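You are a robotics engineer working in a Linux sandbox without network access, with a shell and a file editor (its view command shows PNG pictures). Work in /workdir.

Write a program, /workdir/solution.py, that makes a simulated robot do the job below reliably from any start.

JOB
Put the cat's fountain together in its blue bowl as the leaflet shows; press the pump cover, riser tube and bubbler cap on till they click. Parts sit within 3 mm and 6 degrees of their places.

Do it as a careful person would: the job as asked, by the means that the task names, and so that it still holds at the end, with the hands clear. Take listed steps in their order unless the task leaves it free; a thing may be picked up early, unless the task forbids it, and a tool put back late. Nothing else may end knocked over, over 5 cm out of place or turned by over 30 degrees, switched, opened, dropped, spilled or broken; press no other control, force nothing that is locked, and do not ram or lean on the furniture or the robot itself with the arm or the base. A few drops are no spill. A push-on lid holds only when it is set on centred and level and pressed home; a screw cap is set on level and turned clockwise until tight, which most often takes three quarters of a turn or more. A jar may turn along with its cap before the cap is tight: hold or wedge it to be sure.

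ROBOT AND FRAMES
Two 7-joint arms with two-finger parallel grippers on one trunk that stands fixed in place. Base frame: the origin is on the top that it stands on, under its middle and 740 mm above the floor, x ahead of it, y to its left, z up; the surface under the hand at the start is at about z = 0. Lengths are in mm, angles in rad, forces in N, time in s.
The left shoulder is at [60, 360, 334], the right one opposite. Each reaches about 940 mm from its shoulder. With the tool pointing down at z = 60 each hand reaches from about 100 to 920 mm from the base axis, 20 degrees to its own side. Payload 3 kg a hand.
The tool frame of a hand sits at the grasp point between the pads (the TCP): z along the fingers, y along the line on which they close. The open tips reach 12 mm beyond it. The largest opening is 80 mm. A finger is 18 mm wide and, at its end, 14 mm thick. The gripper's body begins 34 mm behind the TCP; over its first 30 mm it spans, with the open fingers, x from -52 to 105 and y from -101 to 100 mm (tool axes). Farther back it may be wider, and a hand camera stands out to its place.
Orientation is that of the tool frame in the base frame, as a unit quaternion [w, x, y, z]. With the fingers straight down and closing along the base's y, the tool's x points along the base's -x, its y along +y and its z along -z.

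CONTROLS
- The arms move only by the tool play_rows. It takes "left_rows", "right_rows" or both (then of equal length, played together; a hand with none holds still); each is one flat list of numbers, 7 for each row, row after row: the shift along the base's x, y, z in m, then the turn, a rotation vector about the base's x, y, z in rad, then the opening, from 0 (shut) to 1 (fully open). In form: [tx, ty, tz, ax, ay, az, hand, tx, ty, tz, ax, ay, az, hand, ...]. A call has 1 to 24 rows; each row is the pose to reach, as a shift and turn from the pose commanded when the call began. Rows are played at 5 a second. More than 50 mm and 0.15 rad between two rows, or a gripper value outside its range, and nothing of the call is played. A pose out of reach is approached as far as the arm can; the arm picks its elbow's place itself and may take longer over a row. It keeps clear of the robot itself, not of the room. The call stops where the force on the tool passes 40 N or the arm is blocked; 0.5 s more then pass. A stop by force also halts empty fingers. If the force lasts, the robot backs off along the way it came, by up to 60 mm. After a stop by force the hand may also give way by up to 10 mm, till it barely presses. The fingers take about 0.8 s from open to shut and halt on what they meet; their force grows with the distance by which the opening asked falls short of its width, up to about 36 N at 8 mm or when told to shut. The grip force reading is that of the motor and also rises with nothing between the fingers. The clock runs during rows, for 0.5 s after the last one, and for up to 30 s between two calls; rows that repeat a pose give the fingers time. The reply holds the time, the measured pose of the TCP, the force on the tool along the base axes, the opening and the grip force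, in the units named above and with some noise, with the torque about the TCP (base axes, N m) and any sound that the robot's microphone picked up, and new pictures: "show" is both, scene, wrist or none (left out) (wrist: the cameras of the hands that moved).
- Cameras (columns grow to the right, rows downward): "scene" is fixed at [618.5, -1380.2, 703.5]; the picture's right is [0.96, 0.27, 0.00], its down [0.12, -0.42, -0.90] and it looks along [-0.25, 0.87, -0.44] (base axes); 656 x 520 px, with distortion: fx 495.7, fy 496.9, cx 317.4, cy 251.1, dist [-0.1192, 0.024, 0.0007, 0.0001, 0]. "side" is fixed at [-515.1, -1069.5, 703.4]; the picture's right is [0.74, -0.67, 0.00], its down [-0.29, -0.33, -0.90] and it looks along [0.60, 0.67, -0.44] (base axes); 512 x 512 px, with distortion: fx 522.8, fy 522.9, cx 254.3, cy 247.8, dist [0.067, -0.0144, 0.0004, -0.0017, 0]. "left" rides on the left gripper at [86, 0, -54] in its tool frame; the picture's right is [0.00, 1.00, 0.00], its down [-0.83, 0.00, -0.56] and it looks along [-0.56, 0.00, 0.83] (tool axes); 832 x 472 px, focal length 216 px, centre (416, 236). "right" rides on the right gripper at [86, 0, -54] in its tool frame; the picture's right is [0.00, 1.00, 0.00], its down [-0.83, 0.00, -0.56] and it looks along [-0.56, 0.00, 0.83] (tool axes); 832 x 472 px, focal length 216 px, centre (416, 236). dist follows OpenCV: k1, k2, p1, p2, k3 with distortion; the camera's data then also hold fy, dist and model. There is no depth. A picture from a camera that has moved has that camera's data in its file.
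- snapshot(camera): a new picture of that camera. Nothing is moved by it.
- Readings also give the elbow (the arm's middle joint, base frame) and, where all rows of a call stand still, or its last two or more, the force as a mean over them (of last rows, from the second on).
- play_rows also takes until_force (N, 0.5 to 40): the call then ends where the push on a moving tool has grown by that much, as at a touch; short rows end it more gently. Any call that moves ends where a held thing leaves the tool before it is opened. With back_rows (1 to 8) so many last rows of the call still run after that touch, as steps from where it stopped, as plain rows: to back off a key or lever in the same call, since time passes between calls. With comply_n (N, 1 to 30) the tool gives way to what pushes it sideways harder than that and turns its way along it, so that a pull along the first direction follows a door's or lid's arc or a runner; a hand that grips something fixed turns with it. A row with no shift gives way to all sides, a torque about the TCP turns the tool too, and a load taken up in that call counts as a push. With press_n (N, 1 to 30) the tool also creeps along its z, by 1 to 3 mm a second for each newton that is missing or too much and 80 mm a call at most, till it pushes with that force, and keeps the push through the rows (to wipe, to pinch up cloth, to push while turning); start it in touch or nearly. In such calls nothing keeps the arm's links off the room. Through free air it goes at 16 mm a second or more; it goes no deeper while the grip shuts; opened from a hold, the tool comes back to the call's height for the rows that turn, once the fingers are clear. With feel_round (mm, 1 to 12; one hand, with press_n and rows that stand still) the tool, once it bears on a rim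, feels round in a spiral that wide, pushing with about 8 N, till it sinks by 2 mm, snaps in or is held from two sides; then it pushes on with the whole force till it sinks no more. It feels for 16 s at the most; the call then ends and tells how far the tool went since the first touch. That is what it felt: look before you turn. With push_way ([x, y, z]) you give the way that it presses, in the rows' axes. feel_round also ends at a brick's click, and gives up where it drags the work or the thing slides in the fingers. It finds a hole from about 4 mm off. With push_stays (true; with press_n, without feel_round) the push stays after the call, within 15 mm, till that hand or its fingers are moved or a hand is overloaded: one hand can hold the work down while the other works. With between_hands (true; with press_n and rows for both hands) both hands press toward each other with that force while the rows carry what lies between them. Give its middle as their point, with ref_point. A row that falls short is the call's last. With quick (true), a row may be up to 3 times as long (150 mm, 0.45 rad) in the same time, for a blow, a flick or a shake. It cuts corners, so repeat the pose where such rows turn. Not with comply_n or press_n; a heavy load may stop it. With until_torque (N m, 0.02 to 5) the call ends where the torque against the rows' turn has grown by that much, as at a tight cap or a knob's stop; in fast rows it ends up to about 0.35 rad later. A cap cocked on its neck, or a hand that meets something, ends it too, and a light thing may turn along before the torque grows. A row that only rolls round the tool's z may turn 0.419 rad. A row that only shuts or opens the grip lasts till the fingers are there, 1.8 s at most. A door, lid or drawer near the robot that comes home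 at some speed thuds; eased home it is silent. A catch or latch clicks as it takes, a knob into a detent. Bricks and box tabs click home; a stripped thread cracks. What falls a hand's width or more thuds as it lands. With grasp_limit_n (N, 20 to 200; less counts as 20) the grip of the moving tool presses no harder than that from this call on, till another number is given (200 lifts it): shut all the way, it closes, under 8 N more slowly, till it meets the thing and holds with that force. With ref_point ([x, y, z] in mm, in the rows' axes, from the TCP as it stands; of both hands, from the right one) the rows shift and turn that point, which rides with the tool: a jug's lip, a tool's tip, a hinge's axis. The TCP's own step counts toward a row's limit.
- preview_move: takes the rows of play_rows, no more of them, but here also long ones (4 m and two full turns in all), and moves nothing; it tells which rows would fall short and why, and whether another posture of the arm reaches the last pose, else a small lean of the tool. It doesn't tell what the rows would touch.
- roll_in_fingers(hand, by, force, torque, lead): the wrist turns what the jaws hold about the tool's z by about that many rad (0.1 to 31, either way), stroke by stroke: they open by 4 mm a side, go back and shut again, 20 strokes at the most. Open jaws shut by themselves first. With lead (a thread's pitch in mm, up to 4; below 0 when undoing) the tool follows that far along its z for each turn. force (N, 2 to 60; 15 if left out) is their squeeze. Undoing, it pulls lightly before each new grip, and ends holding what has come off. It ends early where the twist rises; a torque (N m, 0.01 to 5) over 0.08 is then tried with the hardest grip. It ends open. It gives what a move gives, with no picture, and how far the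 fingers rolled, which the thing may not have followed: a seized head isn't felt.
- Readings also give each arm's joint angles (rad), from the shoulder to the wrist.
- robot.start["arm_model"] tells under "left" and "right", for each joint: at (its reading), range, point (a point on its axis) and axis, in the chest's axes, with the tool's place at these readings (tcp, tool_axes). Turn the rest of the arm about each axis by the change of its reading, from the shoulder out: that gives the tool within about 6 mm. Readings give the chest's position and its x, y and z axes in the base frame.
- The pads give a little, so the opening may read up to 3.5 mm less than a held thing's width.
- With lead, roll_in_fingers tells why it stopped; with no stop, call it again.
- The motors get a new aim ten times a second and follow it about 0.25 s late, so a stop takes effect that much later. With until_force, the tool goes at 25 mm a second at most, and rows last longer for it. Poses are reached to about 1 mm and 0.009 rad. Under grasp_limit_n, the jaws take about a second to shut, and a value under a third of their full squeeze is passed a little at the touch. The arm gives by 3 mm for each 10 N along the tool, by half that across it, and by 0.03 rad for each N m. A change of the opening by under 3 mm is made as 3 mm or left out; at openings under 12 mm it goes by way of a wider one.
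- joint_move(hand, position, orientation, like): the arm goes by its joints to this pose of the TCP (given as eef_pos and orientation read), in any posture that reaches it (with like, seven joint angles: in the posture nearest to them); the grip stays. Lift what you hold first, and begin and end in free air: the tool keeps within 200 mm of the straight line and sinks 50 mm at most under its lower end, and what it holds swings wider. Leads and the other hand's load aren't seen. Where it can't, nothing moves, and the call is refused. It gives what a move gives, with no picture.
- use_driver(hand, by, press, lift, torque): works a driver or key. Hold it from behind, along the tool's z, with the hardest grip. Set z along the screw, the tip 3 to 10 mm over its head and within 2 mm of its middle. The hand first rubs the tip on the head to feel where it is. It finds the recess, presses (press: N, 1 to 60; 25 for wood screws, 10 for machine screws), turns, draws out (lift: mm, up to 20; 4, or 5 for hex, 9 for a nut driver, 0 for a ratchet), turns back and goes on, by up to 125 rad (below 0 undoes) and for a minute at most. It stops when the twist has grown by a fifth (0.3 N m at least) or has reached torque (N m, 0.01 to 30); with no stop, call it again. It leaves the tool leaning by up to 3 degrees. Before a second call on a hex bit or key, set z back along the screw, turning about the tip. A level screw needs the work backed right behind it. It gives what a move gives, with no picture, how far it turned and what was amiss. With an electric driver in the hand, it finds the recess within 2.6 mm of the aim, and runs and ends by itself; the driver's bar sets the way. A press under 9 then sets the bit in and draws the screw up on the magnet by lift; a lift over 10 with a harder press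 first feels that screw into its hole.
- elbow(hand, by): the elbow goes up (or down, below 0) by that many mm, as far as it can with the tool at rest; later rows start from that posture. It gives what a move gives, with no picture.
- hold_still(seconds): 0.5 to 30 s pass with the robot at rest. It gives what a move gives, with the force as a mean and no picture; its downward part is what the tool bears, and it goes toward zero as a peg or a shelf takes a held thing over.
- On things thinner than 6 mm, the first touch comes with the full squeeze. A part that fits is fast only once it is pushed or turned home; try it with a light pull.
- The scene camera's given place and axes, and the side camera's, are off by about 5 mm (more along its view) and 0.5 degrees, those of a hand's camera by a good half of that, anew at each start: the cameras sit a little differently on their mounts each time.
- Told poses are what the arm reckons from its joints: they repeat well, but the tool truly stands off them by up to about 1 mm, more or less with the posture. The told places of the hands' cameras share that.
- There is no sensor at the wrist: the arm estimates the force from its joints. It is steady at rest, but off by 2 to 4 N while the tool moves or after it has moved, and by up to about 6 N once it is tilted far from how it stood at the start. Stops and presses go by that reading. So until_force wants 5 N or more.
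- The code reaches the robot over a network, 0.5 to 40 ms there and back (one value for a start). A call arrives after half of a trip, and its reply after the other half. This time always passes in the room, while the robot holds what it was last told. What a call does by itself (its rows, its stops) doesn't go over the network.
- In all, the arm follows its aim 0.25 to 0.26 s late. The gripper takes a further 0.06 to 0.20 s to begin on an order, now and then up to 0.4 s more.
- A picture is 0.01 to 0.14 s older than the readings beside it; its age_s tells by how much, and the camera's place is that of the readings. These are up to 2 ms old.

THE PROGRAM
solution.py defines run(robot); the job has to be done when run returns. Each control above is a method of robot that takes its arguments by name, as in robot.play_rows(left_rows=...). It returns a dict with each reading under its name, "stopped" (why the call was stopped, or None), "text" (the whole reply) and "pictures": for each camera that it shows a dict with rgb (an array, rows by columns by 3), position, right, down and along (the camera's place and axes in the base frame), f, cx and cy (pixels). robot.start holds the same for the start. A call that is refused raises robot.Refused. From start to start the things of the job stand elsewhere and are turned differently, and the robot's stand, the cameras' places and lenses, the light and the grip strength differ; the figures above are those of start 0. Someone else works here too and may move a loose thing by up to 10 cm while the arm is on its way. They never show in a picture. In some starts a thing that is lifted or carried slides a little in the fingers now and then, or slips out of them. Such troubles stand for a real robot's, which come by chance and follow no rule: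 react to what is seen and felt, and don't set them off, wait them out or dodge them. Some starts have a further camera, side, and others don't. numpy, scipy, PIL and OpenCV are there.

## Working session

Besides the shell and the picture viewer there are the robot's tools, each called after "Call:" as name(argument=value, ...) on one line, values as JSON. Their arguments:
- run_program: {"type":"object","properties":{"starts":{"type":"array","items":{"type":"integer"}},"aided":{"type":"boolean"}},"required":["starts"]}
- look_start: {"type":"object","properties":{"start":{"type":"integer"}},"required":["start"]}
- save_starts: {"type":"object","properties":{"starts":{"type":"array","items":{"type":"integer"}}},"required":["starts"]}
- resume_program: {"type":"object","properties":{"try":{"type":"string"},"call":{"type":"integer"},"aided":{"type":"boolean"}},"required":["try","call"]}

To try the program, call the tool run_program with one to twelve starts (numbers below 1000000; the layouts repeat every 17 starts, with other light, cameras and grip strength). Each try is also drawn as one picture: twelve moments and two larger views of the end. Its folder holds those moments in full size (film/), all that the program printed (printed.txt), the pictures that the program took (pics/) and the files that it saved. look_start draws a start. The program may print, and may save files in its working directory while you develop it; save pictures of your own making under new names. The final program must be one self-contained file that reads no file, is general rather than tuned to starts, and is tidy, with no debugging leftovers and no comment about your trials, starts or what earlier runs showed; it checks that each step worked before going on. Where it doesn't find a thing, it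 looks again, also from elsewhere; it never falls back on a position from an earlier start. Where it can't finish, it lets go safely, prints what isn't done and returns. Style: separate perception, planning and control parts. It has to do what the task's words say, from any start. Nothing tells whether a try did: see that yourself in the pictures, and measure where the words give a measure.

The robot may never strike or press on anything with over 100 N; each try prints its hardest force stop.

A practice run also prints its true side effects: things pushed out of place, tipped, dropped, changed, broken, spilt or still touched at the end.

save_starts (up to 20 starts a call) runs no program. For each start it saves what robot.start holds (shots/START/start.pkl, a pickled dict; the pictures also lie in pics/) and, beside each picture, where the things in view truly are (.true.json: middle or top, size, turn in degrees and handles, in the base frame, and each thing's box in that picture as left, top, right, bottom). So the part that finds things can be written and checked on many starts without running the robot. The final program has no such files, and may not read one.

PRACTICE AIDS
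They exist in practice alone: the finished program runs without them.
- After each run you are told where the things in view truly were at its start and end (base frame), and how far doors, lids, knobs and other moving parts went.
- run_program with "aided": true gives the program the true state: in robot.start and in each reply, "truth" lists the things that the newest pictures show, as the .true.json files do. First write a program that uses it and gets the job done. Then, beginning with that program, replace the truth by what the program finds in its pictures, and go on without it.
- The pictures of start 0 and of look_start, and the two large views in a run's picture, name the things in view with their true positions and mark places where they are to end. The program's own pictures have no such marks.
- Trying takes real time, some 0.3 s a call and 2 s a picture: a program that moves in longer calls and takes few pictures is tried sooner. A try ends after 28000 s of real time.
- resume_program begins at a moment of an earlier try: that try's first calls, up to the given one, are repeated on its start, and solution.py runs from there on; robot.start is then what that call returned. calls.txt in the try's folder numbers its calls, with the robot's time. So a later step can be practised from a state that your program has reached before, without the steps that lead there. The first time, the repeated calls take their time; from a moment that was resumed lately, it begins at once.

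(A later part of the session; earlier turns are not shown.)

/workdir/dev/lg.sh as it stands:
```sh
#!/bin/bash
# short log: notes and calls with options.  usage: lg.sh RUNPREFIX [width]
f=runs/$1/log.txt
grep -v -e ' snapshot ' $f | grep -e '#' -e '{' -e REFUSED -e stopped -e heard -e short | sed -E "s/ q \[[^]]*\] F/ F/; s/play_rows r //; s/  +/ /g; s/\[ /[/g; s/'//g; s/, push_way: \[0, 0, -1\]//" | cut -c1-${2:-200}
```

Call:
run_program(starts=[300,301,302,303,304,305,306,307,308,312], aided=true)

```text
start 300: the program ran to its end; ended at 925 s after 596 calls; force stops 2, the hardest at 43 N; side effects: none; picture: runs/027_start300/film.png
truly, at the start (base frame, mm): fountain bowl middle [334.0, -395.0, 30.0], turned -87.0 degrees; pump motor middle [198.0, -351.0, 11.0], turned -105.0 degrees; impeller middle [189.0, -500.0, 18.0], turned -75.0 degrees; foam sleeve middle [211.0, -607.0, 13.0], turned -69.0 degrees; filter holder middle [375.0, -610.0, 11.0], turned -65.0 degrees; charcoal cartridge middle [118.0, -597.0, 8.0], turned -73.0 degrees; charcoal cartridge middle [173.0, -723.0, 8.0], turned -81.0 degrees; drinking disc middle [379.0, -168.0, 11.0], turned -98.0 degrees; spout cup middle [140.0, -215.0, 14.0], turned -54.0 degrees; pump cover middle [223.0, -204.0, 15.0], turned -63.0 degrees; riser tube middle [285.0, -761.0, 35.0], turned -67.0 degrees; bubbler cap middle [264.0, -843.0, 8.0], turned -94.0 degrees; yellow t-shirt middle [416.0, 211.0, 2.0], its own corners (two of the hem, then the upper outer ends) [[166.0, 348.0, 2.0], [207.0, 17.0, 2.0], [561.0, -26.0, 3.0], [499.0, 475.0, 3.0]], the middle of its top edge [617.0, 235.0, 2.0], 100% lying open; impeller stand middle [189.0, -500.0, 6.0], turned -75.0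 degrees; white clothespin middle [235.0, -35.0, 8.0], turned 14.0 degrees
truly, at the end (base frame, mm): fountain bowl middle [335.0, -395.0, 30.0], turned -87.0 degrees; pump motor middle [335.0, -395.0, 17.0], turned -138.0 degrees; foam sleeve middle [334.0, -395.0, 19.0], turned -9.0 degrees; filter holder middle [334.0, -394.0, 47.0], turned -90.0 degrees; charcoal cartridge middle [335.0, -449.0, 47.0], turned 72.0 degrees; charcoal cartridge middle [334.0, -339.0, 47.0], turned -9.0 degrees; drinking disc middle [335.0, -395.0, 65.0], turned -98.0 degrees; spout cup middle [335.0, -395.0, 90.0], turned -70.0 degrees; pump cover middle [335.0, -395.0, 39.0], turned -125.0 degrees; riser tube middle [335.0, -395.0, 78.0], turned -159.0 degrees; bubbler cap middle [335.0, -395.0, 113.0], turned 130.0 degrees; yellow t-shirt middle [416.0, 211.0, 2.0], its own corners (two of the hem, then the upper outer ends) [[166.0, 348.0, 2.0], [207.0, 17.0, 2.0], [561.0, -26.0, 3.0], [499.0, 475.0, 3.0]], the middle of its top edge [617.0, 235.0, 2.0], 100% lying open; impeller stand middle [189.0, -500.0, 6.0], turned -75.0 degrees; fountain leaflet middle [605.0, -460.0, 133.0], turned -91.0 degrees; folded blue t-shirt middle [448.0, 622.0, 31.0], turned -89.0 degrees; folded green t-shirt middle [446.0, 625.0, 10.0], turned -91.0 degrees
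DROP riser tube [ 316. -754.   96.]
riser tube: dropped
DROP filter holder [ 387. -580.   93.]
filter holder: dropped
charcoal cartridge: it slipped out of the fingers
DROP charcoal cartridge [ 377. -326.   97.]
charcoal cartridge: dropped
DROP charcoal cartridge [ 282. -632.  111.]
charcoal cartridge: dropped
DROP spout cup [ 141. -192.   64.]
spout cup: dropped
bubbler cap: the right arm was stopped on its way: stopped (right hand): the held thing left the tool; the commanded pose is now the measured one
bubbler cap: it does not go into its seat
The fountain is assembled.
real 1375 s, robot 925 s

start 301: the program ran to its end; ended at 682 s after 354 calls; force stops 0; side effects: none; picture: runs/027_start301/film.png
truly, at the start (base frame, mm): fountain bowl middle [312.0, -346.0, 30.0], turned -89.0 degrees; pump motor middle [179.0, -295.0, 11.0], turned -69.0 degrees; impeller middle [197.0, -480.0, 18.0], turned -86.0 degrees; foam sleeve middle [225.0, -563.0, 13.0], turned -90.0 degrees; filter holder middle [375.0, -560.0, 11.0], turned -65.0 degrees; charcoal cartridge middle [143.0, -654.0, 8.0], turned -121.0 degrees; charcoal cartridge middle [175.0, -751.0, 8.0], turned -65.0 degrees; drinking disc middle [367.0, -126.0, 11.0], turned -91.0 degrees; spout cup middle [136.0, -82.0, 14.0], turned -105.0 degrees; pump cover middle [175.0, -227.0, 15.0], turned -98.0 degrees; riser tube middle [168.0, -581.0, 35.0], turned -80.0 degrees; bubbler cap middle [390.0, -725.0, 8.0], turned -87.0 degrees; impeller stand middle [197.0, -480.0, 6.0], turned -86.0 degrees; fountain leaflet middle [604.0, -400.0, 133.0], turned -90.0 degrees
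truly, at the end (base frame, mm): fountain bowl middle [310.0, -344.0, 30.0], turned -86.0 degrees; pump motor middle [311.0, -344.0, 17.0], turned -64.0 degrees; impeller middle [311.0, -344.0, 25.0], turned -120.0 degrees; foam sleeve middle [286.0, -395.0, 34.0], turned 44.0 degrees; filter holder middle [375.0, -560.0, 11.0], turned -65.0 degrees; charcoal cartridge middle [143.0, -654.0, 8.0], turned -121.0 degrees; charcoal cartridge middle [175.0, -751.0, 8.0], turned -65.0 degrees; drinking disc middle [367.0, -126.0, 11.0], turned -91.0 degrees; spout cup middle [136.0, -82.0, 14.0], turned -105.0 degrees; pump cover middle [311.0, -344.0, 39.0], turned -158.0 degrees; riser tube middle [168.0, -581.0, 35.0], turned -80.0 degrees; bubbler cap middle [390.0, -725.0, 8.0], turned -87.0 degrees; yellow t-shirt middle [416.0, 261.0, 2.0], its own corners (two of the hem, then the upper outer ends) [[166.0, 398.0, 2.0], [207.0, 67.0, 2.0], [561.0, 24.0, 3.0], [499.0, 525.0, 3.0]], the middle of its top edge [617.0, 285.0, 2.0], 100% lying open; impeller stand middle [197.0, -480.0, 6.0], turned -86.0 degrees; fountain leaflet middle [604.0, -400.0, 133.0], turned -90.0 degrees; white clothespin middle [235.0, 15.0, 8.0], turned 14.0 degrees
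pump motor: the bowl is not where it was seen
DROP impeller [ 311. -382.  103.]
impeller: dropped
DROP foam sleeve [ 299. -364.   99.]
foam sleeve: dropped
foam sleeve: it is not where it was seen
foam sleeve: it is not where it was seen
foam sleeve: it is not where it was seen
foam sleeve: it is not where it was seen
foam sleeve: it is not where it was seen
foam sleeve: it is not where it was seen
Not done: foam sleeve, riser tube, filter holder, charcoal cartridge, charcoal cartridge, drinking disc, spout cup, bubbler cap
real 1029 s, robot 682 s

start 302: the program ran to its end; ended at 753 s after 437 calls; force stops 0; side effects: none; picture: runs/027_start302/film.png
truly, at the start (base frame, mm): fountain bowl middle [314.0, -348.0, 30.0], turned -89.0 degrees; pump motor middle [143.0, -249.0, 11.0], turned -121.0 degrees; impeller middle [221.0, -487.0, 18.0], turned -81.0 degrees; foam sleeve middle [225.0, -563.0, 13.0], turned -90.0 degrees; filter holder middle [375.0, -560.0, 11.0], turned -65.0 degrees; charcoal cartridge middle [146.0, -512.0, 8.0], turned -84.0 degrees; charcoal cartridge middle [183.0, -635.0, 8.0], turned -106.0 degrees; drinking disc middle [392.0, -137.0, 11.0], turned -100.0 degrees; spout cup middle [114.0, -116.0, 14.0], turned -102.0 degrees; pump cover middle [226.0, -116.0, 15.0], turned -88.0 degrees; riser tube middle [188.0, -726.0, 35.0], turned -110.0 degrees; bubbler cap middle [281.0, -782.0, 8.0], turned -96.0 degrees
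truly, at the end (base frame, mm): fountain bowl middle [314.0, -348.0, 30.0], turned -89.0 degrees; pump motor middle [313.0, -348.0, 17.0], turned -133.0 degrees; impeller middle [314.0, -348.0, 25.0], turned 27.0 degrees; foam sleeve middle [314.0, -348.0, 19.0], turned -15.0 degrees; filter holder middle [314.0, -347.0, 47.0], turned -91.0 degrees; charcoal cartridge middle [313.0, -402.0, 47.0], turned -56.0 degrees; charcoal cartridge middle [315.0, -292.0, 47.0], turned 176.0 degrees; drinking disc middle [417.0, -238.0, 43.0], turned -124.0 degrees; spout cup middle [114.0, -116.0, 14.0], turned -102.0 degrees; pump cover middle [313.0, -348.0, 39.0], turned -118.0 degrees; riser tube middle [314.0, -348.0, 78.0], turned 146.0 degrees; bubbler cap middle [281.0, -782.0, 8.0], turned -96.0 degrees; yellow t-shirt middle [416.0, 261.0, 2.0], its own corners (two of the hem, then the upper outer ends) [[166.0, 398.0, 2.0], [207.0, 67.0, 2.0], [561.0, 24.0, 3.0], [499.0, 525.0, 3.0]], the middle of its top edge [617.0, 285.0, 2.0], 100% lying open; impeller stand middle [221.0, -487.0, 6.0], turned -80.0 degrees; fountain leaflet middle [604.0, -400.0, 133.0], turned -90.0 degrees; white clothespin middle [235.0, 15.0, 8.0], turned 14.0 degrees
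filter holder: it slipped out of the fingers
DROP charcoal cartridge [ 274. -432.  109.]
charcoal cartridge: dropped
DROP charcoal cartridge [ 361. -361.  142.]
charcoal cartridge: dropped
DROP drinking disc [ 420. -236.  119.]
drinking disc: dropped
drinking disc: there is no way to grip it
drinking disc: the arm finds no way
drinking disc: there is no way to grip it
drinking disc: there is no way to grip it
drinking disc: there is no way to grip it
drinking disc: there is no way to grip it
Not done: drinking disc, spout cup, bubbler cap
real 1085 s, robot 753 s

start 303: the program ran to its end; ended at 797 s after 540 calls; force stops 0; side effects: none; picture: runs/027_start303/film.png
truly, at the start (base frame, mm): fountain bowl middle [310.0, -350.0, 30.0], turned -90.0 degrees; pump motor middle [154.0, -266.0, 11.0], turned -105.0 degrees; impeller middle [152.0, -415.0, 18.0], turned -96.0 degrees; foam sleeve middle [203.0, -546.0, 13.0], turned -100.0 degrees; filter holder middle [375.0, -560.0, 11.0], turned -65.0 degrees; charcoal cartridge middle [194.0, -631.0, 8.0], turned -87.0 degrees; charcoal cartridge middle [105.0, -701.0, 8.0], turned -107.0 degrees; drinking disc middle [378.0, -125.0, 11.0], turned -83.0 degrees; spout cup middle [111.0, -103.0, 14.0], turned -91.0 degrees; pump cover middle [207.0, -198.0, 15.0], turned -56.0 degrees; riser tube middle [212.0, -701.0, 35.0], turned -109.0 degrees; bubbler cap middle [222.0, -764.0, 8.0], turned -108.0 degrees; fountain leaflet middle [604.0, -403.0, 133.0], turned -90.0 degrees; yellow t-shirt middle [416.0, 261.0, 2.0], its own corners (two of the hem, then the upper outer ends) [[166.0, 398.0, 2.0], [207.0, 67.0, 2.0], [561.0, 24.0, 3.0], [499.0, 525.0, 3.0]], the middle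 of its top edge [617.0, 285.0, 2.0], 100% lying open
truly, at the end (base frame, mm): fountain bowl middle [325.0, -346.0, 30.0], turned -87.0 degrees; impeller middle [326.0, -346.0, 25.0], turned -119.0 degrees; foam sleeve middle [324.0, -345.0, 19.0], turned -59.0 degrees; filter holder middle [325.0, -346.0, 47.0], turned 90.0 degrees; charcoal cartridge middle [325.0, -401.0, 47.0], turned -31.0 degrees; charcoal cartridge middle [325.0, -291.0, 47.0], turned 103.0 degrees; drinking disc middle [325.0, -346.0, 65.0], turned -143.0 degrees; spout cup middle [325.0, -346.0, 90.0], turned -31.0 degrees; pump cover middle [325.0, -346.0, 39.0], turned -130.0 degrees; riser tube middle [325.0, -346.0, 78.0], turned 78.0 degrees; bubbler cap middle [325.0, -346.0, 113.0], turned 85.0 degrees; yellow t-shirt middle [416.0, 261.0, 2.0], its own corners (two of the hem, then the upper outer ends) [[166.0, 398.0, 2.0], [207.0, 67.0, 2.0], [561.0, 24.0, 3.0], [499.0, 525.0, 3.0]], the middle of its top edge [617.0, 285.0, 2.0], 100% lying open; fountain leaflet middle [604.0, -403.0, 133.0], turned -90.0 degrees; impeller stand middle [153.0, -415.0, 6.0], turned -96.0 degrees; white clothespin middle [235.0, 15.0, 8.0], turned 14.0 degrees; folded blue t-shirt middle [448.0, 672.0, 31.0], turned -89.0 degrees
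DROP foam sleeve [ 246. -520.   68.]
foam sleeve: dropped
DROP riser tube [ 276. -700.  105.]
riser tube: dropped
DROP filter holder [ 394. -536.  101.]
filter holder: dropped
DROP charcoal cartridge [ 346. -380.  164.]
charcoal cartridge: dropped
DROP drinking disc [ 393. -118.   62.]
drinking disc: dropped
DROP bubbler cap [ 225. -757.   44.]
bubbler cap: dropped
The fountain is assembled.
real 1062 s, robot 797 s

start 304: the program ran to its end; ended at 1833 s after 503 calls; force stops 0; side effects: none; picture: runs/027_start304/film.png
truly, at the start (base frame, mm): fountain bowl middle [330.0, -345.0, 30.0], turned -89.0 degrees; pump motor middle [193.0, -241.0, 11.0], turned -95.0 degrees; impeller middle [195.0, -394.0, 18.0], turned -81.0 degrees; foam sleeve middle [225.0, -563.0, 13.0], turned -90.0 degrees; filter holder middle [375.0, -560.0, 11.0], turned -65.0 degrees; charcoal cartridge middle [151.0, -511.0, 8.0], turned -59.0 degrees; charcoal cartridge middle [348.0, -735.0, 8.0], turned -107.0 degrees; drinking disc middle [383.0, -136.0, 11.0], turned -88.0 degrees; spout cup middle [185.0, -61.0, 14.0], turned -80.0 degrees; pump cover middle [215.0, -186.0, 15.0], turned -79.0 degrees; riser tube middle [216.0, -632.0, 35.0], turned -102.0 degrees; bubbler cap middle [237.0, -708.0, 8.0], turned -109.0 degrees; fountain leaflet middle [606.0, -379.0, 133.0], turned -90.0 degrees; impeller stand middle [195.0, -394.0, 6.0], turned -81.0 degrees; white clothespin middle [235.0, 15.0, 8.0], turned 14.0 degrees
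truly, at the end (base frame, mm): fountain bowl middle [334.0, -343.0, 30.0], turned -89.0 degrees; impeller middle [334.0, -343.0, 25.0], turned -27.0 degrees; foam sleeve middle [333.0, -343.0, 19.0], turned -30.0 degrees; filter holder middle [451.0, -382.0, 54.0], turned -82.0 degrees; charcoal cartridge middle [151.0, -511.0, 8.0], turned -59.0 degrees; charcoal cartridge middle [348.0, -735.0, 8.0], turned -107.0 degrees; drinking disc middle [383.0, -136.0, 11.0], turned -88.0 degrees; spout cup middle [185.0, -61.0, 14.0], turned -80.0 degrees; pump cover middle [334.0, -343.0, 39.0], turned -169.0 degrees; riser tube middle [334.0, -343.0, 78.0], turned 28.0 degrees; bubbler cap middle [237.0, -708.0, 8.0], turned -109.0 degrees; yellow t-shirt middle [416.0, 261.0, 2.0], its own corners (two of the hem, then the upper outer ends) [[166.0, 398.0, 2.0], [207.0, 67.0, 2.0], [561.0, 24.0, 3.0], [499.0, 525.0, 3.0]], the middle of its top edge [617.0, 285.0, 2.0], 100% lying open; impeller stand middle [195.0, -394.0, 6.0], turned -81.0 degrees; white clothespin middle [235.0, 15.0, 8.0], turned 14.0 degrees; fountain leaflet middle [614.0, -380.0, 133.0], turned -90.0 degrees; folded blue t-shirt middle [448.0, 672.0, 31.0], turned -89.0 degrees
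DROP riser tube [ 341. -422.  128.]
riser tube: dropped
DROP filter holder [ 440. -379.  158.]
filter holder: dropped
filter holder: it is not to be seen
filter holder: it is not to be seen
filter holder: something is in the fingers' way
filter holder: something is in the fingers' way
filter holder: it is not to be seen
filter holder: something is in the fingers' way
Not done: filter holder, charcoal cartridge, charcoal cartridge, drinking disc, spout cup, bubbler cap
real 3440 s, robot 1833 s

start 305: the program ran to its end; ended at 577 s after 401 calls; force stops 1, the hardest at 40 N; side effects: none; picture: runs/027_start305/film.png
truly, at the start (base frame, mm): fountain bowl middle [310.0, -350.0, 30.0], turned -90.0 degrees; pump motor middle [167.0, -311.0, 11.0], turned -119.0 degrees; impeller middle [152.0, -414.0, 18.0], turned -108.0 degrees; foam sleeve middle [225.0, -563.0, 13.0], turned -90.0 degrees; filter holder middle [375.0, -560.0, 11.0], turned -65.0 degrees; charcoal cartridge middle [155.0, -561.0, 8.0], turned -111.0 degrees; charcoal cartridge middle [166.0, -668.0, 8.0], turned -111.0 degrees; drinking disc middle [375.0, -140.0, 11.0], turned -91.0 degrees; spout cup middle [147.0, -149.0, 14.0], turned -73.0 degrees; pump cover middle [253.0, -128.0, 15.0], turned -90.0 degrees; riser tube middle [229.0, -669.0, 35.0], turned -112.0 degrees; bubbler cap middle [358.0, -793.0, 8.0], turned -118.0 degrees; white clothespin middle [235.0, 15.0, 8.0], turned 14.0 degrees; yellow t-shirt middle [416.0, 261.0, 2.0], its own corners (two of the hem, then the upper outer ends) [[166.0, 398.0, 2.0], [207.0, 67.0, 2.0], [561.0, 24.0, 3.0], [499.0, 525.0, 3.0]], the middle of its top edge [617.0, 285.0, 2.0], 100% lying open;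 impeller stand middle [152.0, -414.0, 6.0], turned -108.0 degrees
truly, at the end (base frame, mm): fountain bowl middle [306.0, -352.0, 30.0], turned -82.0 degrees; foam sleeve middle [305.0, -352.0, 19.0], turned -45.0 degrees; filter holder middle [305.0, -352.0, 47.0], turned -90.0 degrees; charcoal cartridge middle [349.0, -404.0, 47.0], turned 57.0 degrees; charcoal cartridge middle [166.0, -668.0, 8.0], turned -111.0 degrees; drinking disc middle [375.0, -140.0, 11.0], turned -91.0 degrees; spout cup middle [147.0, -149.0, 14.0], turned -73.0 degrees; pump cover middle [306.0, -353.0, 39.0], turned -121.0 degrees; riser tube middle [306.0, -353.0, 78.0], turned -96.0 degrees; bubbler cap middle [358.0, -793.0, 8.0], turned -118.0 degrees; yellow t-shirt middle [416.0, 261.0, 2.0], its own corners (two of the hem, then the upper outer ends) [[166.0, 398.0, 2.0], [207.0, 67.0, 2.0], [561.0, 24.0, 3.0], [499.0, 525.0, 3.0]], the middle of its top edge [617.0, 285.0, 2.0], 100% lying open; fountain leaflet middle [605.0, -400.0, 133.0], turned -90.0 degrees; impeller stand middle [152.0, -414.0, 6.0], turned -108.0 degrees; white clothespin middle [235.0, 15.0, 8.0], turned 14.0 degrees; folded blue t-shirt middle [448.0, 672.0, 31.0], turned -89.0 degrees; folded green t-shirt middle [446.0, 675.0, 10.0], turned -91.0 degrees
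pump motor: something is in the fingers' way
DROP filter holder [ 421. -498.  121.]
filter holder: dropped
DROP charcoal cartridge [ 285. -427.  111.]
charcoal cartridge: dropped
charcoal cartridge: there is no way to grip it
charcoal cartridge: there is no way to grip it
charcoal cartridge: there is no way to grip it
charcoal cartridge: there is no way to grip it
charcoal cartridge: there is no way to grip it
charcoal cartridge: there is no way to grip it
Not done: charcoal cartridge, charcoal cartridge, drinking disc, spout cup, bubbler cap
real 722 s, robot 577 s

start 306: the program ran to its end; ended at 485 s after 259 calls; force stops 0; side effects: none; picture: runs/027_start306/film.png
truly, at the start (base frame, mm): fountain bowl middle [295.0, -346.0, 30.0], turned -91.0 degrees; pump motor middle [240.0, -209.0, 11.0], turned -78.0 degrees; impeller middle [137.0, -472.0, 18.0], turned -126.0 degrees; foam sleeve middle [225.0, -563.0, 13.0], turned -90.0 degrees; filter holder middle [375.0, -560.0, 11.0], turned -65.0 degrees; charcoal cartridge middle [109.0, -635.0, 8.0], turned -129.0 degrees; charcoal cartridge middle [209.0, -671.0, 8.0], turned -80.0 degrees; drinking disc middle [393.0, -149.0, 11.0], turned -91.0 degrees; spout cup middle [235.0, -74.0, 14.0], turned -115.0 degrees; pump cover middle [119.0, -163.0, 15.0], turned -65.0 degrees; riser tube middle [167.0, -575.0, 35.0], turned -64.0 degrees; bubbler cap middle [191.0, -785.0, 8.0], turned -108.0 degrees; fountain leaflet middle [605.0, -379.0, 133.0], turned -90.0 degrees; impeller stand middle [137.0, -472.0, 6.0], turned -126.0 degrees
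truly, at the end (base frame, mm): fountain bowl middle [295.0, -346.0, 30.0], turned -91.0 degrees; pump motor middle [295.0, -346.0, 17.0], turned 43.0 degrees; impeller middle [404.0, -273.0, 8.0], turned 132.0 degrees; foam sleeve middle [225.0, -563.0, 13.0], turned -90.0 degrees; filter holder middle [375.0, -560.0, 11.0], turned -65.0 degrees; charcoal cartridge middle [109.0, -635.0, 8.0], turned -129.0 degrees; charcoal cartridge middle [209.0, -671.0, 8.0], turned -80.0 degrees; drinking disc middle [393.0, -149.0, 11.0], turned -91.0 degrees; spout cup middle [235.0, -74.0, 14.0], turned -115.0 degrees; pump cover middle [119.0, -163.0, 15.0], turned -65.0 degrees; riser tube middle [167.0, -575.0, 35.0], turned -64.0 degrees; bubbler cap middle [191.0, -785.0, 8.0], turned -108.0 degrees; yellow t-shirt middle [416.0, 261.0, 2.0], its own corners (two of the hem, then the upper outer ends) [[166.0, 398.0, 2.0], [207.0, 67.0, 2.0], [561.0, 24.0, 3.0], [499.0, 525.0, 3.0]], the middle of its top edge [617.0, 285.0, 2.0], 100% lying open; impeller stand middle [137.0, -472.0, 6.0], turned -126.0 degrees; white clothespin middle [232.0, 2.0, 8.0], turned -15.0 degrees; fountain leaflet middle [605.0, -379.0, 133.0], turned -90.0 degrees
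DROP impeller [ 307. -357.  104.]
impeller: dropped
impeller: it is not where it was seen
impeller: it is not where it was seen
impeller: the fingers missed it
impeller: the fingers missed it
impeller: it is not where it was seen
impeller: it is not where it was seen
Not done: impeller, pump cover, foam sleeve, riser tube, filter holder, charcoal cartridge, charcoal cartridge, drinking disc, spout cup, bubbler cap
real 682 s, robot 485 s

start 307: the program ran to its end; ended at 1271 s after 747 calls; force stops 1, the hardest at 40 N; side effects: none; picture: runs/027_start307/film.png
truly, at the start (base frame, mm): fountain bowl middle [310.0, -350.0, 30.0], turned -90.0 degrees; pump motor middle [173.0, -330.0, 11.0], turned -95.0 degrees; impeller middle [144.0, -457.0, 18.0], turned -72.0 degrees; foam sleeve middle [221.0, -539.0, 13.0], turned -94.0 degrees; filter holder middle [375.0, -560.0, 11.0], turned -65.0 degrees; charcoal cartridge middle [168.0, -647.0, 8.0], turned -88.0 degrees; charcoal cartridge middle [219.0, -732.0, 8.0], turned -55.0 degrees; drinking disc middle [381.0, -145.0, 11.0], turned -98.0 degrees; spout cup middle [97.0, -115.0, 14.0], turned -128.0 degrees; pump cover middle [101.0, -193.0, 15.0], turned -116.0 degrees; riser tube middle [161.0, -573.0, 35.0], turned -73.0 degrees; bubbler cap middle [402.0, -719.0, 8.0], turned -67.0 degrees; impeller stand middle [144.0, -457.0, 6.0], turned -72.0 degrees
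truly, at the end (base frame, mm): fountain bowl middle [304.0, -323.0, 30.0], turned -89.0 degrees; pump motor middle [304.0, -323.0, 17.0], turned -2.0 degrees; impeller middle [305.0, -323.0, 25.0], turned 106.0 degrees; foam sleeve middle [304.0, -323.0, 19.0], turned -76.0 degrees; filter holder middle [304.0, -324.0, 47.0], turned 91.0 degrees; charcoal cartridge middle [304.0, -379.0, 47.0], turned -28.0 degrees; charcoal cartridge middle [303.0, -269.0, 47.0], turned -75.0 degrees; drinking disc middle [305.0, -324.0, 65.0], turned -159.0 degrees; spout cup middle [305.0, -324.0, 90.0], turned 6.0 degrees; pump cover middle [304.0, -323.0, 39.0], turned 155.0 degrees; riser tube middle [305.0, -323.0, 78.0], turned -11.0 degrees; bubbler cap middle [305.0, -323.0, 113.0], turned 101.0 degrees; yellow t-shirt middle [416.0, 261.0, 2.0], its own corners (two of the hem, then the upper outer ends) [[166.0, 398.0, 2.0], [207.0, 67.0, 2.0], [561.0, 24.0, 3.0], [499.0, 525.0, 3.0]], the middle of its top edge [617.0, 285.0, 2.0], 100% lying open; impeller stand middle [144.0, -457.0, 6.0], turned -72.0 degrees; fountain leaflet middle [607.0, -400.0, 133.0], turned -91.0 degrees; white clothespin middle [235.0, 15.0, 8.0], turned 14.0 degrees
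pump motor: the bowl is not where it was seen
foam sleeve: it slipped out of the fingers
DROP riser tube [ 234. -527.  106.]
riser tube: dropped
filter holder: something is in the fingers' way
DROP filter holder [ 423. -317.  147.]
filter holder: dropped
DROP charcoal cartridge [ 277. -434.  113.]
charcoal cartridge: dropped
DROP charcoal cartridge [ 322. -244.  101.]
charcoal cartridge: dropped
DROP drinking disc [ 378. -142.  106.]
drinking disc: dropped
DROP spout cup [ 130. -110.   74.]
spout cup: dropped
DROP bubbler cap [ 440. -538.  139.]
bubbler cap: dropped
The fountain is assembled.
real 1906 s, robot 1271 s

start 308: the program ran to its end; ended at 871 s after 495 calls; force stops 0; side effects: none; picture: runs/027_start308/film.png
truly, at the start (base frame, mm): fountain bowl middle [315.0, -393.0, 30.0], turned -88.0 degrees; pump motor middle [181.0, -273.0, 11.0], turned -121.0 degrees; impeller middle [155.0, -458.0, 18.0], turned -99.0 degrees; foam sleeve middle [184.0, -546.0, 13.0], turned -89.0 degrees; filter holder middle [375.0, -610.0, 11.0], turned -65.0 degrees; charcoal cartridge middle [134.0, -624.0, 8.0], turned -85.0 degrees; charcoal cartridge middle [216.0, -806.0, 8.0], turned -73.0 degrees; drinking disc middle [396.0, -162.0, 11.0], turned -95.0 degrees; spout cup middle [254.0, -111.0, 14.0], turned -111.0 degrees; pump cover middle [250.0, -196.0, 15.0], turned -86.0 degrees; riser tube middle [232.0, -709.0, 35.0], turned -71.0 degrees; bubbler cap middle [186.0, -713.0, 8.0], turned -102.0 degrees; fountain leaflet middle [604.0, -450.0, 133.0], turned -90.0 degrees; yellow t-shirt middle [416.0, 211.0, 2.0], its own corners (two of the hem, then the upper outer ends) [[166.0, 348.0, 2.0], [207.0, 17.0, 2.0],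 [561.0, -26.0, 3.0], [499.0, 475.0, 3.0]], the middle of its top edge [617.0, 235.0, 2.0], 100% lying open
truly, at the end (base frame, mm): fountain bowl middle [315.0, -393.0, 30.0], turned -88.0 degrees; pump motor middle [315.0, -393.0, 17.0], turned -105.0 degrees; impeller middle [316.0, -393.0, 25.0], turned 15.0 degrees; foam sleeve middle [315.0, -393.0, 19.0], turned -44.0 degrees; filter holder middle [315.0, -393.0, 47.0], turned -90.0 degrees; charcoal cartridge middle [315.0, -448.0, 47.0], turned -58.0 degrees; charcoal cartridge middle [314.0, -339.0, 47.0], turned -56.0 degrees; drinking disc middle [423.0, -252.0, 11.0], turned -95.0 degrees; spout cup middle [254.0, -111.0, 14.0], turned -111.0 degrees; pump cover middle [315.0, -393.0, 39.0], turned -161.0 degrees; riser tube middle [315.0, -393.0, 78.0], turned -175.0 degrees; bubbler cap middle [186.0, -713.0, 8.0], turned -102.0 degrees; yellow t-shirt middle [416.0, 211.0, 2.0], its own corners (two of the hem, then the upper outer ends) [[166.0, 348.0, 2.0], [207.0, 17.0, 2.0], [561.0, -26.0, 3.0], [499.0, 475.0, 3.0]], the middle of its top edge [617.0, 235.0, 2.0], 100% lying open; fountain leaflet middle [604.0, -450.0, 133.0], turned -90.0 degrees; folded blue t-shirt middle [448.0, 622.0, 31.0], turned -89.0 degrees; impeller stand middle [155.0, -458.0, 6.0], turned -99.0 degrees
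DROP charcoal cartridge [ 376. -353.  107.]
charcoal cartridge: dropped
DROP drinking disc [ 423. -252.  103.]
drinking disc: dropped
drinking disc: there is no way to grip it
drinking disc: there is no way to grip it
drinking disc: there is no way to grip it
drinking disc: the arm finds no way
drinking disc: there is no way to grip it
drinking disc: there is no way to grip it
Not done: drinking disc, spout cup, bubbler cap
real 1228 s, robot 871 s

start 312: the program ran to its end; ended at 341 s after 236 calls; force stops 0; side effects: none; picture: runs/027_start312/film.png
truly, at the start (base frame, mm): fountain bowl middle [311.0, -349.0, 30.0], turned -90.0 degrees; pump motor middle [268.0, -153.0, 11.0], turned -87.0 degrees; impeller middle [167.0, -494.0, 18.0], turned -110.0 degrees; foam sleeve middle [213.0, -579.0, 13.0], turned -87.0 degrees; filter holder middle [375.0, -560.0, 11.0], turned -65.0 degrees; charcoal cartridge middle [129.0, -559.0, 8.0], turned -75.0 degrees; charcoal cartridge middle [177.0, -726.0, 8.0], turned -99.0 degrees; drinking disc middle [394.0, -135.0, 11.0], turned -94.0 degrees; spout cup middle [141.0, -66.0, 14.0], turned -77.0 degrees; pump cover middle [151.0, -191.0, 15.0], turned -125.0 degrees; riser tube middle [402.0, -712.0, 35.0], turned -120.0 degrees; bubbler cap middle [205.0, -779.0, 8.0], turned -102.0 degrees; fountain leaflet middle [607.0, -278.0, 133.0], turned -90.0 degrees; impeller stand middle [167.0, -494.0, 6.0], turned -110.0 degrees; white clothespin middle [235.0, 15.0, 8.0], turned 14.0 degrees
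truly, at the end (base frame, mm): fountain bowl middle [311.0, -349.0, 30.0], turned -90.0 degrees; pump motor middle [311.0, -349.0, 17.0], turned -116.0 degrees; foam sleeve middle [213.0, -576.0, 13.0], turned -81.0 degrees; filter holder middle [375.0, -560.0, 11.0], turned -65.0 degrees; charcoal cartridge middle [129.0, -559.0, 8.0], turned -75.0 degrees; charcoal cartridge middle [177.0, -726.0, 8.0], turned -99.0 degrees; drinking disc middle [394.0, -135.0, 11.0], turned -94.0 degrees; spout cup middle [141.0, -66.0, 14.0], turned -77.0 degrees; pump cover middle [311.0, -349.0, 39.0], turned -139.0 degrees; riser tube middle [402.0, -712.0, 35.0], turned -120.0 degrees; bubbler cap middle [205.0, -779.0, 8.0], turned -102.0 degrees; yellow t-shirt middle [416.0, 261.0, 2.0], its own corners (two of the hem, then the upper outer ends) [[166.0, 398.0, 2.0], [207.0, 67.0, 2.0], [561.0, 24.0, 3.0], [499.0, 525.0, 3.0]], the middle of its top edge [617.0, 285.0, 2.0], 100% lying open; impeller stand middle [167.0, -494.0, 6.0], turned -110.0 degrees; white clothespin middle [235.0, 15.0, 8.0], turned 14.0 degrees; folded blue t-shirt middle [448.0, 672.0, 31.0], turned -89.0 degrees; folded green t-shirt middle [446.0, 675.0, 10.0], turned -91.0 degrees
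foam sleeve: the fingers missed it
foam sleeve: the fingers missed it
foam sleeve: the fingers missed it
foam sleeve: the fingers missed it
foam sleeve: the fingers missed it
foam sleeve: the fingers missed it
foam sleeve: the fingers missed it
Not done: foam sleeve, riser tube, filter holder, charcoal cartridge, charcoal cartridge, drinking disc, spout cup, bubbler cap
real 370 s, robot 341 s
```

```bash
cd /workdir
grep -A3 'confirm sleev' runs/027_start312/log.txt | grep -e grasp_limit | cut -c1-270; grep -c . runs/027_start312/calls.txt; grep -m3 -n grasp_limit runs/027_start312/log.txt | cut -c1-200; for s in 301 305 307; do echo == $s; bash dev/lg.sh 027_start$s 200 | grep -v -e route -e inventory | sed -n 1,22p; done
```

```text
83 play_rows r t 115.2 [213.8, -577.9, 23.7] q [-1.09, 0.4, 0.29, 2.59, 2.56, -0.2, -0.25] F [-0.1, 2.4, 0.4] w 42.7 9.0 {'grasp_limit_n': 40} stopped in row 1 (right hand): the held thing left the tool; the commanded pose is now the 
108 play_rows r t 151.4 [214.0, -577.4, 24.2] q [-1.09, 0.39, 0.31, 2.61, 2.48, -0.19, -0.15] F [0.6, 1.4, 0.1] w 44.9 1.4 {'grasp_limit_n': 40} stopped in row 1 (right hand): the held thing left the tool; the commanded pose is now the 
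132 play_rows r t 186.1 [213.9, -576.2, 23.3] q [-1.08, 0.4, 0.31, 2.61, 2.48, -0.19, -0.15] F [0.8, 2.5, 0.3] w 42.5 8.2 {'grasp_limit_n': 40} stopped in row 1 (right hand): the held thing left the tool; the commanded pose is now the 
156 play_rows r t 223.9 [212.4, -576.3, 24.7] q [-1.1, 0.39, 0.32, 2.61, 2.51, -0.2, -0.19] F [-0.3, 1.7, -0.4] w 43.0 10.7 {'grasp_limit_n': 40} stopped in row 1 (right hand): the held thing left the tool; the commanded pose is now the 
180 play_rows r t 256.9 [213.4, -575.4, 23.2] q [-1.08, 0.39, 0.31, 2.62, 2.48, -0.19, -0.14] F [0.7, 0.5, 1.5] w 43.7 11.9 {'grasp_limit_n': 40} stopped in row 1 (right hand): the held thing left the tool; the commanded pose is now the 
204 play_rows r t 291.3 [212.9, -575.3, 24.3] q [-1.07, 0.39, 0.28, 2.62, 2.52, -0.18, -0.19] F [-0.4, 0.5, 1.7] w 42.2 7.1 {'grasp_limit_n': 40} stopped in row 1 (right hand): the held thing left the tool; the commanded pose is now the 
229 play_rows r t 329.2 [213.9, -575.5, 24.0] q [-1.07, 0.39, 0.29, 2.62, 2.5, -0.18, -0.17] F [0.2, 0.6, 0.5] w 42.5 8.6 {'grasp_limit_n': 40} stopped in row 1 (right hand): the held thing left the tool; the commanded pose is now the 
236
43:28 play_rows r t 45.0 [268.4, -152.5, 21.8] q [0.56, 0.45, 0.4, 2.53, 2.41, -0.26, 0.86] F [0.4, 1.3, 0.3] w 30.4 28.2 {'grasp_limit_n': 40}  
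70:46 play_rows r t 66.7 [166.5, -493.6, 33.9] q [-0.76, 0.23, 0.08, 2.88, 2.68, -0.03, 0.95] F [0.3, -0.1, 1.8] w 17.9 28.4 {'grasp_limit_n': 40}  
97:64 play_rows r t 91.2 [150.7, -190.8, 16.0] q [1.35, 0.32, -0.01, 2.83, 2.54, 0.0, 0.9] F [0.2, -0.1, 0.2] w 31.3 27.9 {'grasp_limit_n': 40}  
== 301
 # calibrate [-0.16 0.07 8.01 -0.19 0.29 0.04] bowl [310.6 -345.2 0. ] tilt0.0 s0.55
 # fitting ===== motor [178. -293.7 -0. ] tilt0.0 s0.63 None
 # confirm motor [177.8 -294.3 -0. ] tilt0.0 s0.54 T[179.0, -295.0] z0.0 t0
 # staging None
 # making_room [43.47 -11.65 0. ]
32 t 51.2 [397.6, -367.9, 57.3] F [-1.3, 0.9, 2.5] w 17.8 0.0 {until_force: 10} 
33 t 52.3 [397.6, -367.9, 57.3] F [-1.2, 1.1, 2.4] w 5.3 31.1 {grasp_limit_n: 40} 
34 t 53.7 [409.9, -371.8, 57.4] F [3.5, -0.3, 0.0] w 5.3 30.6 {until_force: 15} stopped in row 4 (right hand): the force on the tool changed by as much as was asked; the 
 # slide_bowl bowl [322.8 -349.1 -0.2] tilt0.0 s0.60; bowl [322.8 -349.1 -0.2] tilt0.0 s0.60T[324.0, -349.0] z0.0 t0 13s
 # fitting ===== motor [177.8 -294.3 -0. ] tilt0.0 s0.54 None
 # confirm motor [178.4 -294.4 -0. ] tilt0.0 s0.54 T[179.0, -295.0] z0.0 t0
 # staging None
 # making_room [43.47 -11.65 0. ]
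 # !!!!! TROUBLE the bowl is not where it was seen | last: bowl [322.9 -349.2 -0. ] tilt0.0 s0.08; bowl [325.1 -344.2 0.3] tilt0.0 s0.08
45 t 67.4 [400.7, -393.8, 109.4] F [-0.8, 0.1, 0.6] w 18.2 0.0 {until_force: 15} 
 # fitting ===== motor [178.4 -294.4 -0. ] tilt0.0 s0.54 None
 # confirm motor [177.8 -294.7 -0. ] tilt0.0 s0.57 T[179.0, -295.0] z0.0 t0
 # staging lean -55 h 58 90 roll 0 put [219. -278. 0.] q [-0.06 0.11 0.8 2.86 -0.29 1.18 0.02] [0.49 0.13 0.42 2.88 -0.65 1.1 -0.05]
62 t 91.5 [178.4, -294.9, 27.8] F [-0.4, 2.9, 1.9] w 44.0 0.0 {until_force: 10} 
63 t 92.9 [177.9, -294.9, 27.6] F [-0.7, 1.8, 2.5] w 30.6 31.2 {grasp_limit_n: 40} 
 # watch_held motor in grip [0.7 0.57 -0.29] [0.22 0.24] s0.61 0.61
67 t 98.9 [220.5, -278.8, 37.7] F [-0.5, 3.6, 1.8] w 30.6 31.0 {until_force: 10} 
== 305
 # calibrate [0.94 0.02 0.77 -0.19 0.24 0.2 ] bowl [307.9 -350.1 0. ] tilt0.0 s0.71
 # fitting ===== motor [164.4 -312.1 -0. ] tilt0.0 s0.73 None
 # confirm motor [165.1 -311.2 -0. ] tilt0.0 s0.74 T[167.0, -311.0] z0.0 t0
 # staging None
 # making_room [91.76 -24.59 0. ]
30 t 53.2 [263.3, -427.1, 57.3] F [-0.3, -1.2, 1.4] w 18.2 0.0 {until_force: 10} 
31 t 54.1 [263.5, -426.9, 57.4] F [-0.7, -2.1, 2.3] w 5.3 27.7 {grasp_limit_n: 40} 
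32 t 58.5 [353.6, -451.5, 56.0] F [-4.7, 1.4, -0.7] w 6.7 27.9 {until_force: 15} 
 # slide_bowl bowl [397.7 -374.3 0.6] tilt0.0 s0.18; bowl [385.7 -369.3 -0.2] tilt0.0 s0.70T[388.0, -370.0] z0.0 t0 18s
 # fitting ===== motor [165.1 -311.2 -0. ] tilt0.0 s0.74 None
 # confirm motor [165.5 -311.7 -0. ] tilt0.0 s0.80 T[167.0, -311.0] z0.0 t0
 # staging lean -55 h 23 75 roll 0 put [230. -285. 0.] q [-1.17 -0.66 1.86 2.82 0.62 1.36 -0.55] [-1.59 -0.24 2.45 2.82 -0.3 1.04 -0.23]
44 t 76.9 [172.3, -308.0, 24.7] F [-0.3, -0.2, 1.5] w 43.7 0.1 {until_force: 10} stopped in row 10 (right hand): the force on the tool passed its limit at 40 N (the readin 
 # !!!!! TROUBLE something is in the fingers way | last: motor [165.5 -311.7 -0. ] tilt0.0 s0.80; motor [165.5 -311.7 -0. ] tilt0.0 s0.80
46 t 79.9 [191.6, -301.2, 110.4] F [-0.2, 0.0, -0.5] w 43.7 0.1 {until_force: 15} 
 # fitting ===== motor [165.5 -311.7 -0. ] tilt0.0 s0.80 None
 # confirm motor [165.7 -311.7 -0.1] tilt0.0 s0.79 T[167.0, -311.0] z0.0 t0
 # staging lean -55 h 23 75 roll 0 put [230. -285. 0.] q [-1.17 -0.66 1.86 2.82 0.62 1.36 -0.55] [-1.59 -0.24 2.45 2.82 -0.3 1.04 -0.23]
63 t 107.8 [172.9, -308.2, 22.8] F [-2.4, 0.1, 6.7] w 43.7 0.1 {until_force: 10} 
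64 t 109.4 [172.6, -308.4, 22.5] F [-1.8, 1.2, 2.8] w 30.5 27.9 {grasp_limit_n: 40} 
 # watch_held motor in grip [-0.82 0.9 -0.44] [0.06 -0.15] s0.69 0.69
69 t 116.8 [233.3, -277.3, 33.2] F [0.1, 1.4, 1.8] w 30.5 28.4 {until_force: 10} 
== 307
 # calibrate [-0.57 -2.87 1.82 -0.1 0.34 0.01] bowl [309.8 -350.8 0. ] tilt0.0 s0.65
 # fitting ===== motor [172.8 -330.3 -0. ] tilt0.0 s0.68 None
 # confirm motor [172.2 -331.2 -0. ] tilt0.0 s0.68 T[173.0, -330.0] z0.0 t0
 # staging None
 # making_room [67.61 -18.12 0. ]
32 t 51.3 [387.0, -395.9, 57.2] F [0.0, 0.8, 0.1] w 18.4 0.1 {until_force: 10} 
33 t 52.5 [386.8, -395.6, 57.1] F [-2.5, 2.0, 1.1] w 5.2 40.9 {grasp_limit_n: 40} 
34 t 54.3 [413.1, -402.9, 56.8] F [-2.1, -0.5, -1.6] w 5.2 41.5 {until_force: 15} stopped in row 6 (right hand): the force on the tool passed its limit at 40 N (the reading 
 # slide_bowl bowl [335.8 -359.6 -0.2] tilt0.0 s0.69; bowl [335.8 -359.6 -0.2] tilt0.0 s0.71T[336.0, -359.0] z0.0 t0 14s
 # fitting ===== motor [172.2 -331.2 -0. ] tilt0.0 s0.68 None
 # confirm motor [173. -331. -0.1] tilt0.0 s0.68 T[173.0, -330.0] z0.0 t0
 # staging None
 # making_room [43.47 -11.65 0. ]
 # !!!!! TROUBLE the bowl is not where it was seen | last: bowl [335.9 -359.7 -0.1] tilt0.0 s0.11; bowl [341. -355.4 -0.1] tilt0.0 s0.10
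48 t 71.3 [413.2, -404.4, 110.3] F [-0.8, 0.0, -1.1] w 18.4 0.0 {until_force: 15} 
 # fitting ===== motor [173. -331. -0.1] tilt0.0 s0.68 None
 # confirm motor [173. -331.1 -0.1] tilt0.0 s0.64 T[173.0, -330.0] z0.0 t0
 # staging lean -55 h 12 90 roll 0 put [238. -304. 0.] q [-1.28 -0.77 1.82 2.82 0.7 1.44 -0.62] [-1.71 -0.13 2.56 2.92 -0.63 1. -0.16] 3s
65 t 99.6 [175.9, -329.3, 27.2] F [0.6, 1.3, -0.4] w 44.0 0.0 {until_force: 10} 
66 t 100.7 [175.9, -329.3, 27.2] F [0.6, 1.3, -0.2] w 30.0 40.5 {grasp_limit_n: 40} 
 # watch_held motor in grip [-0.55 -0.01 -0.42] [0.09 -0.08] s0.67 0.68
71 t 108.6 [237.7, -300.2, 36.8] F [-1.9, -0.8, 1.4] w 30.0 40.9 {until_force: 10} 
```

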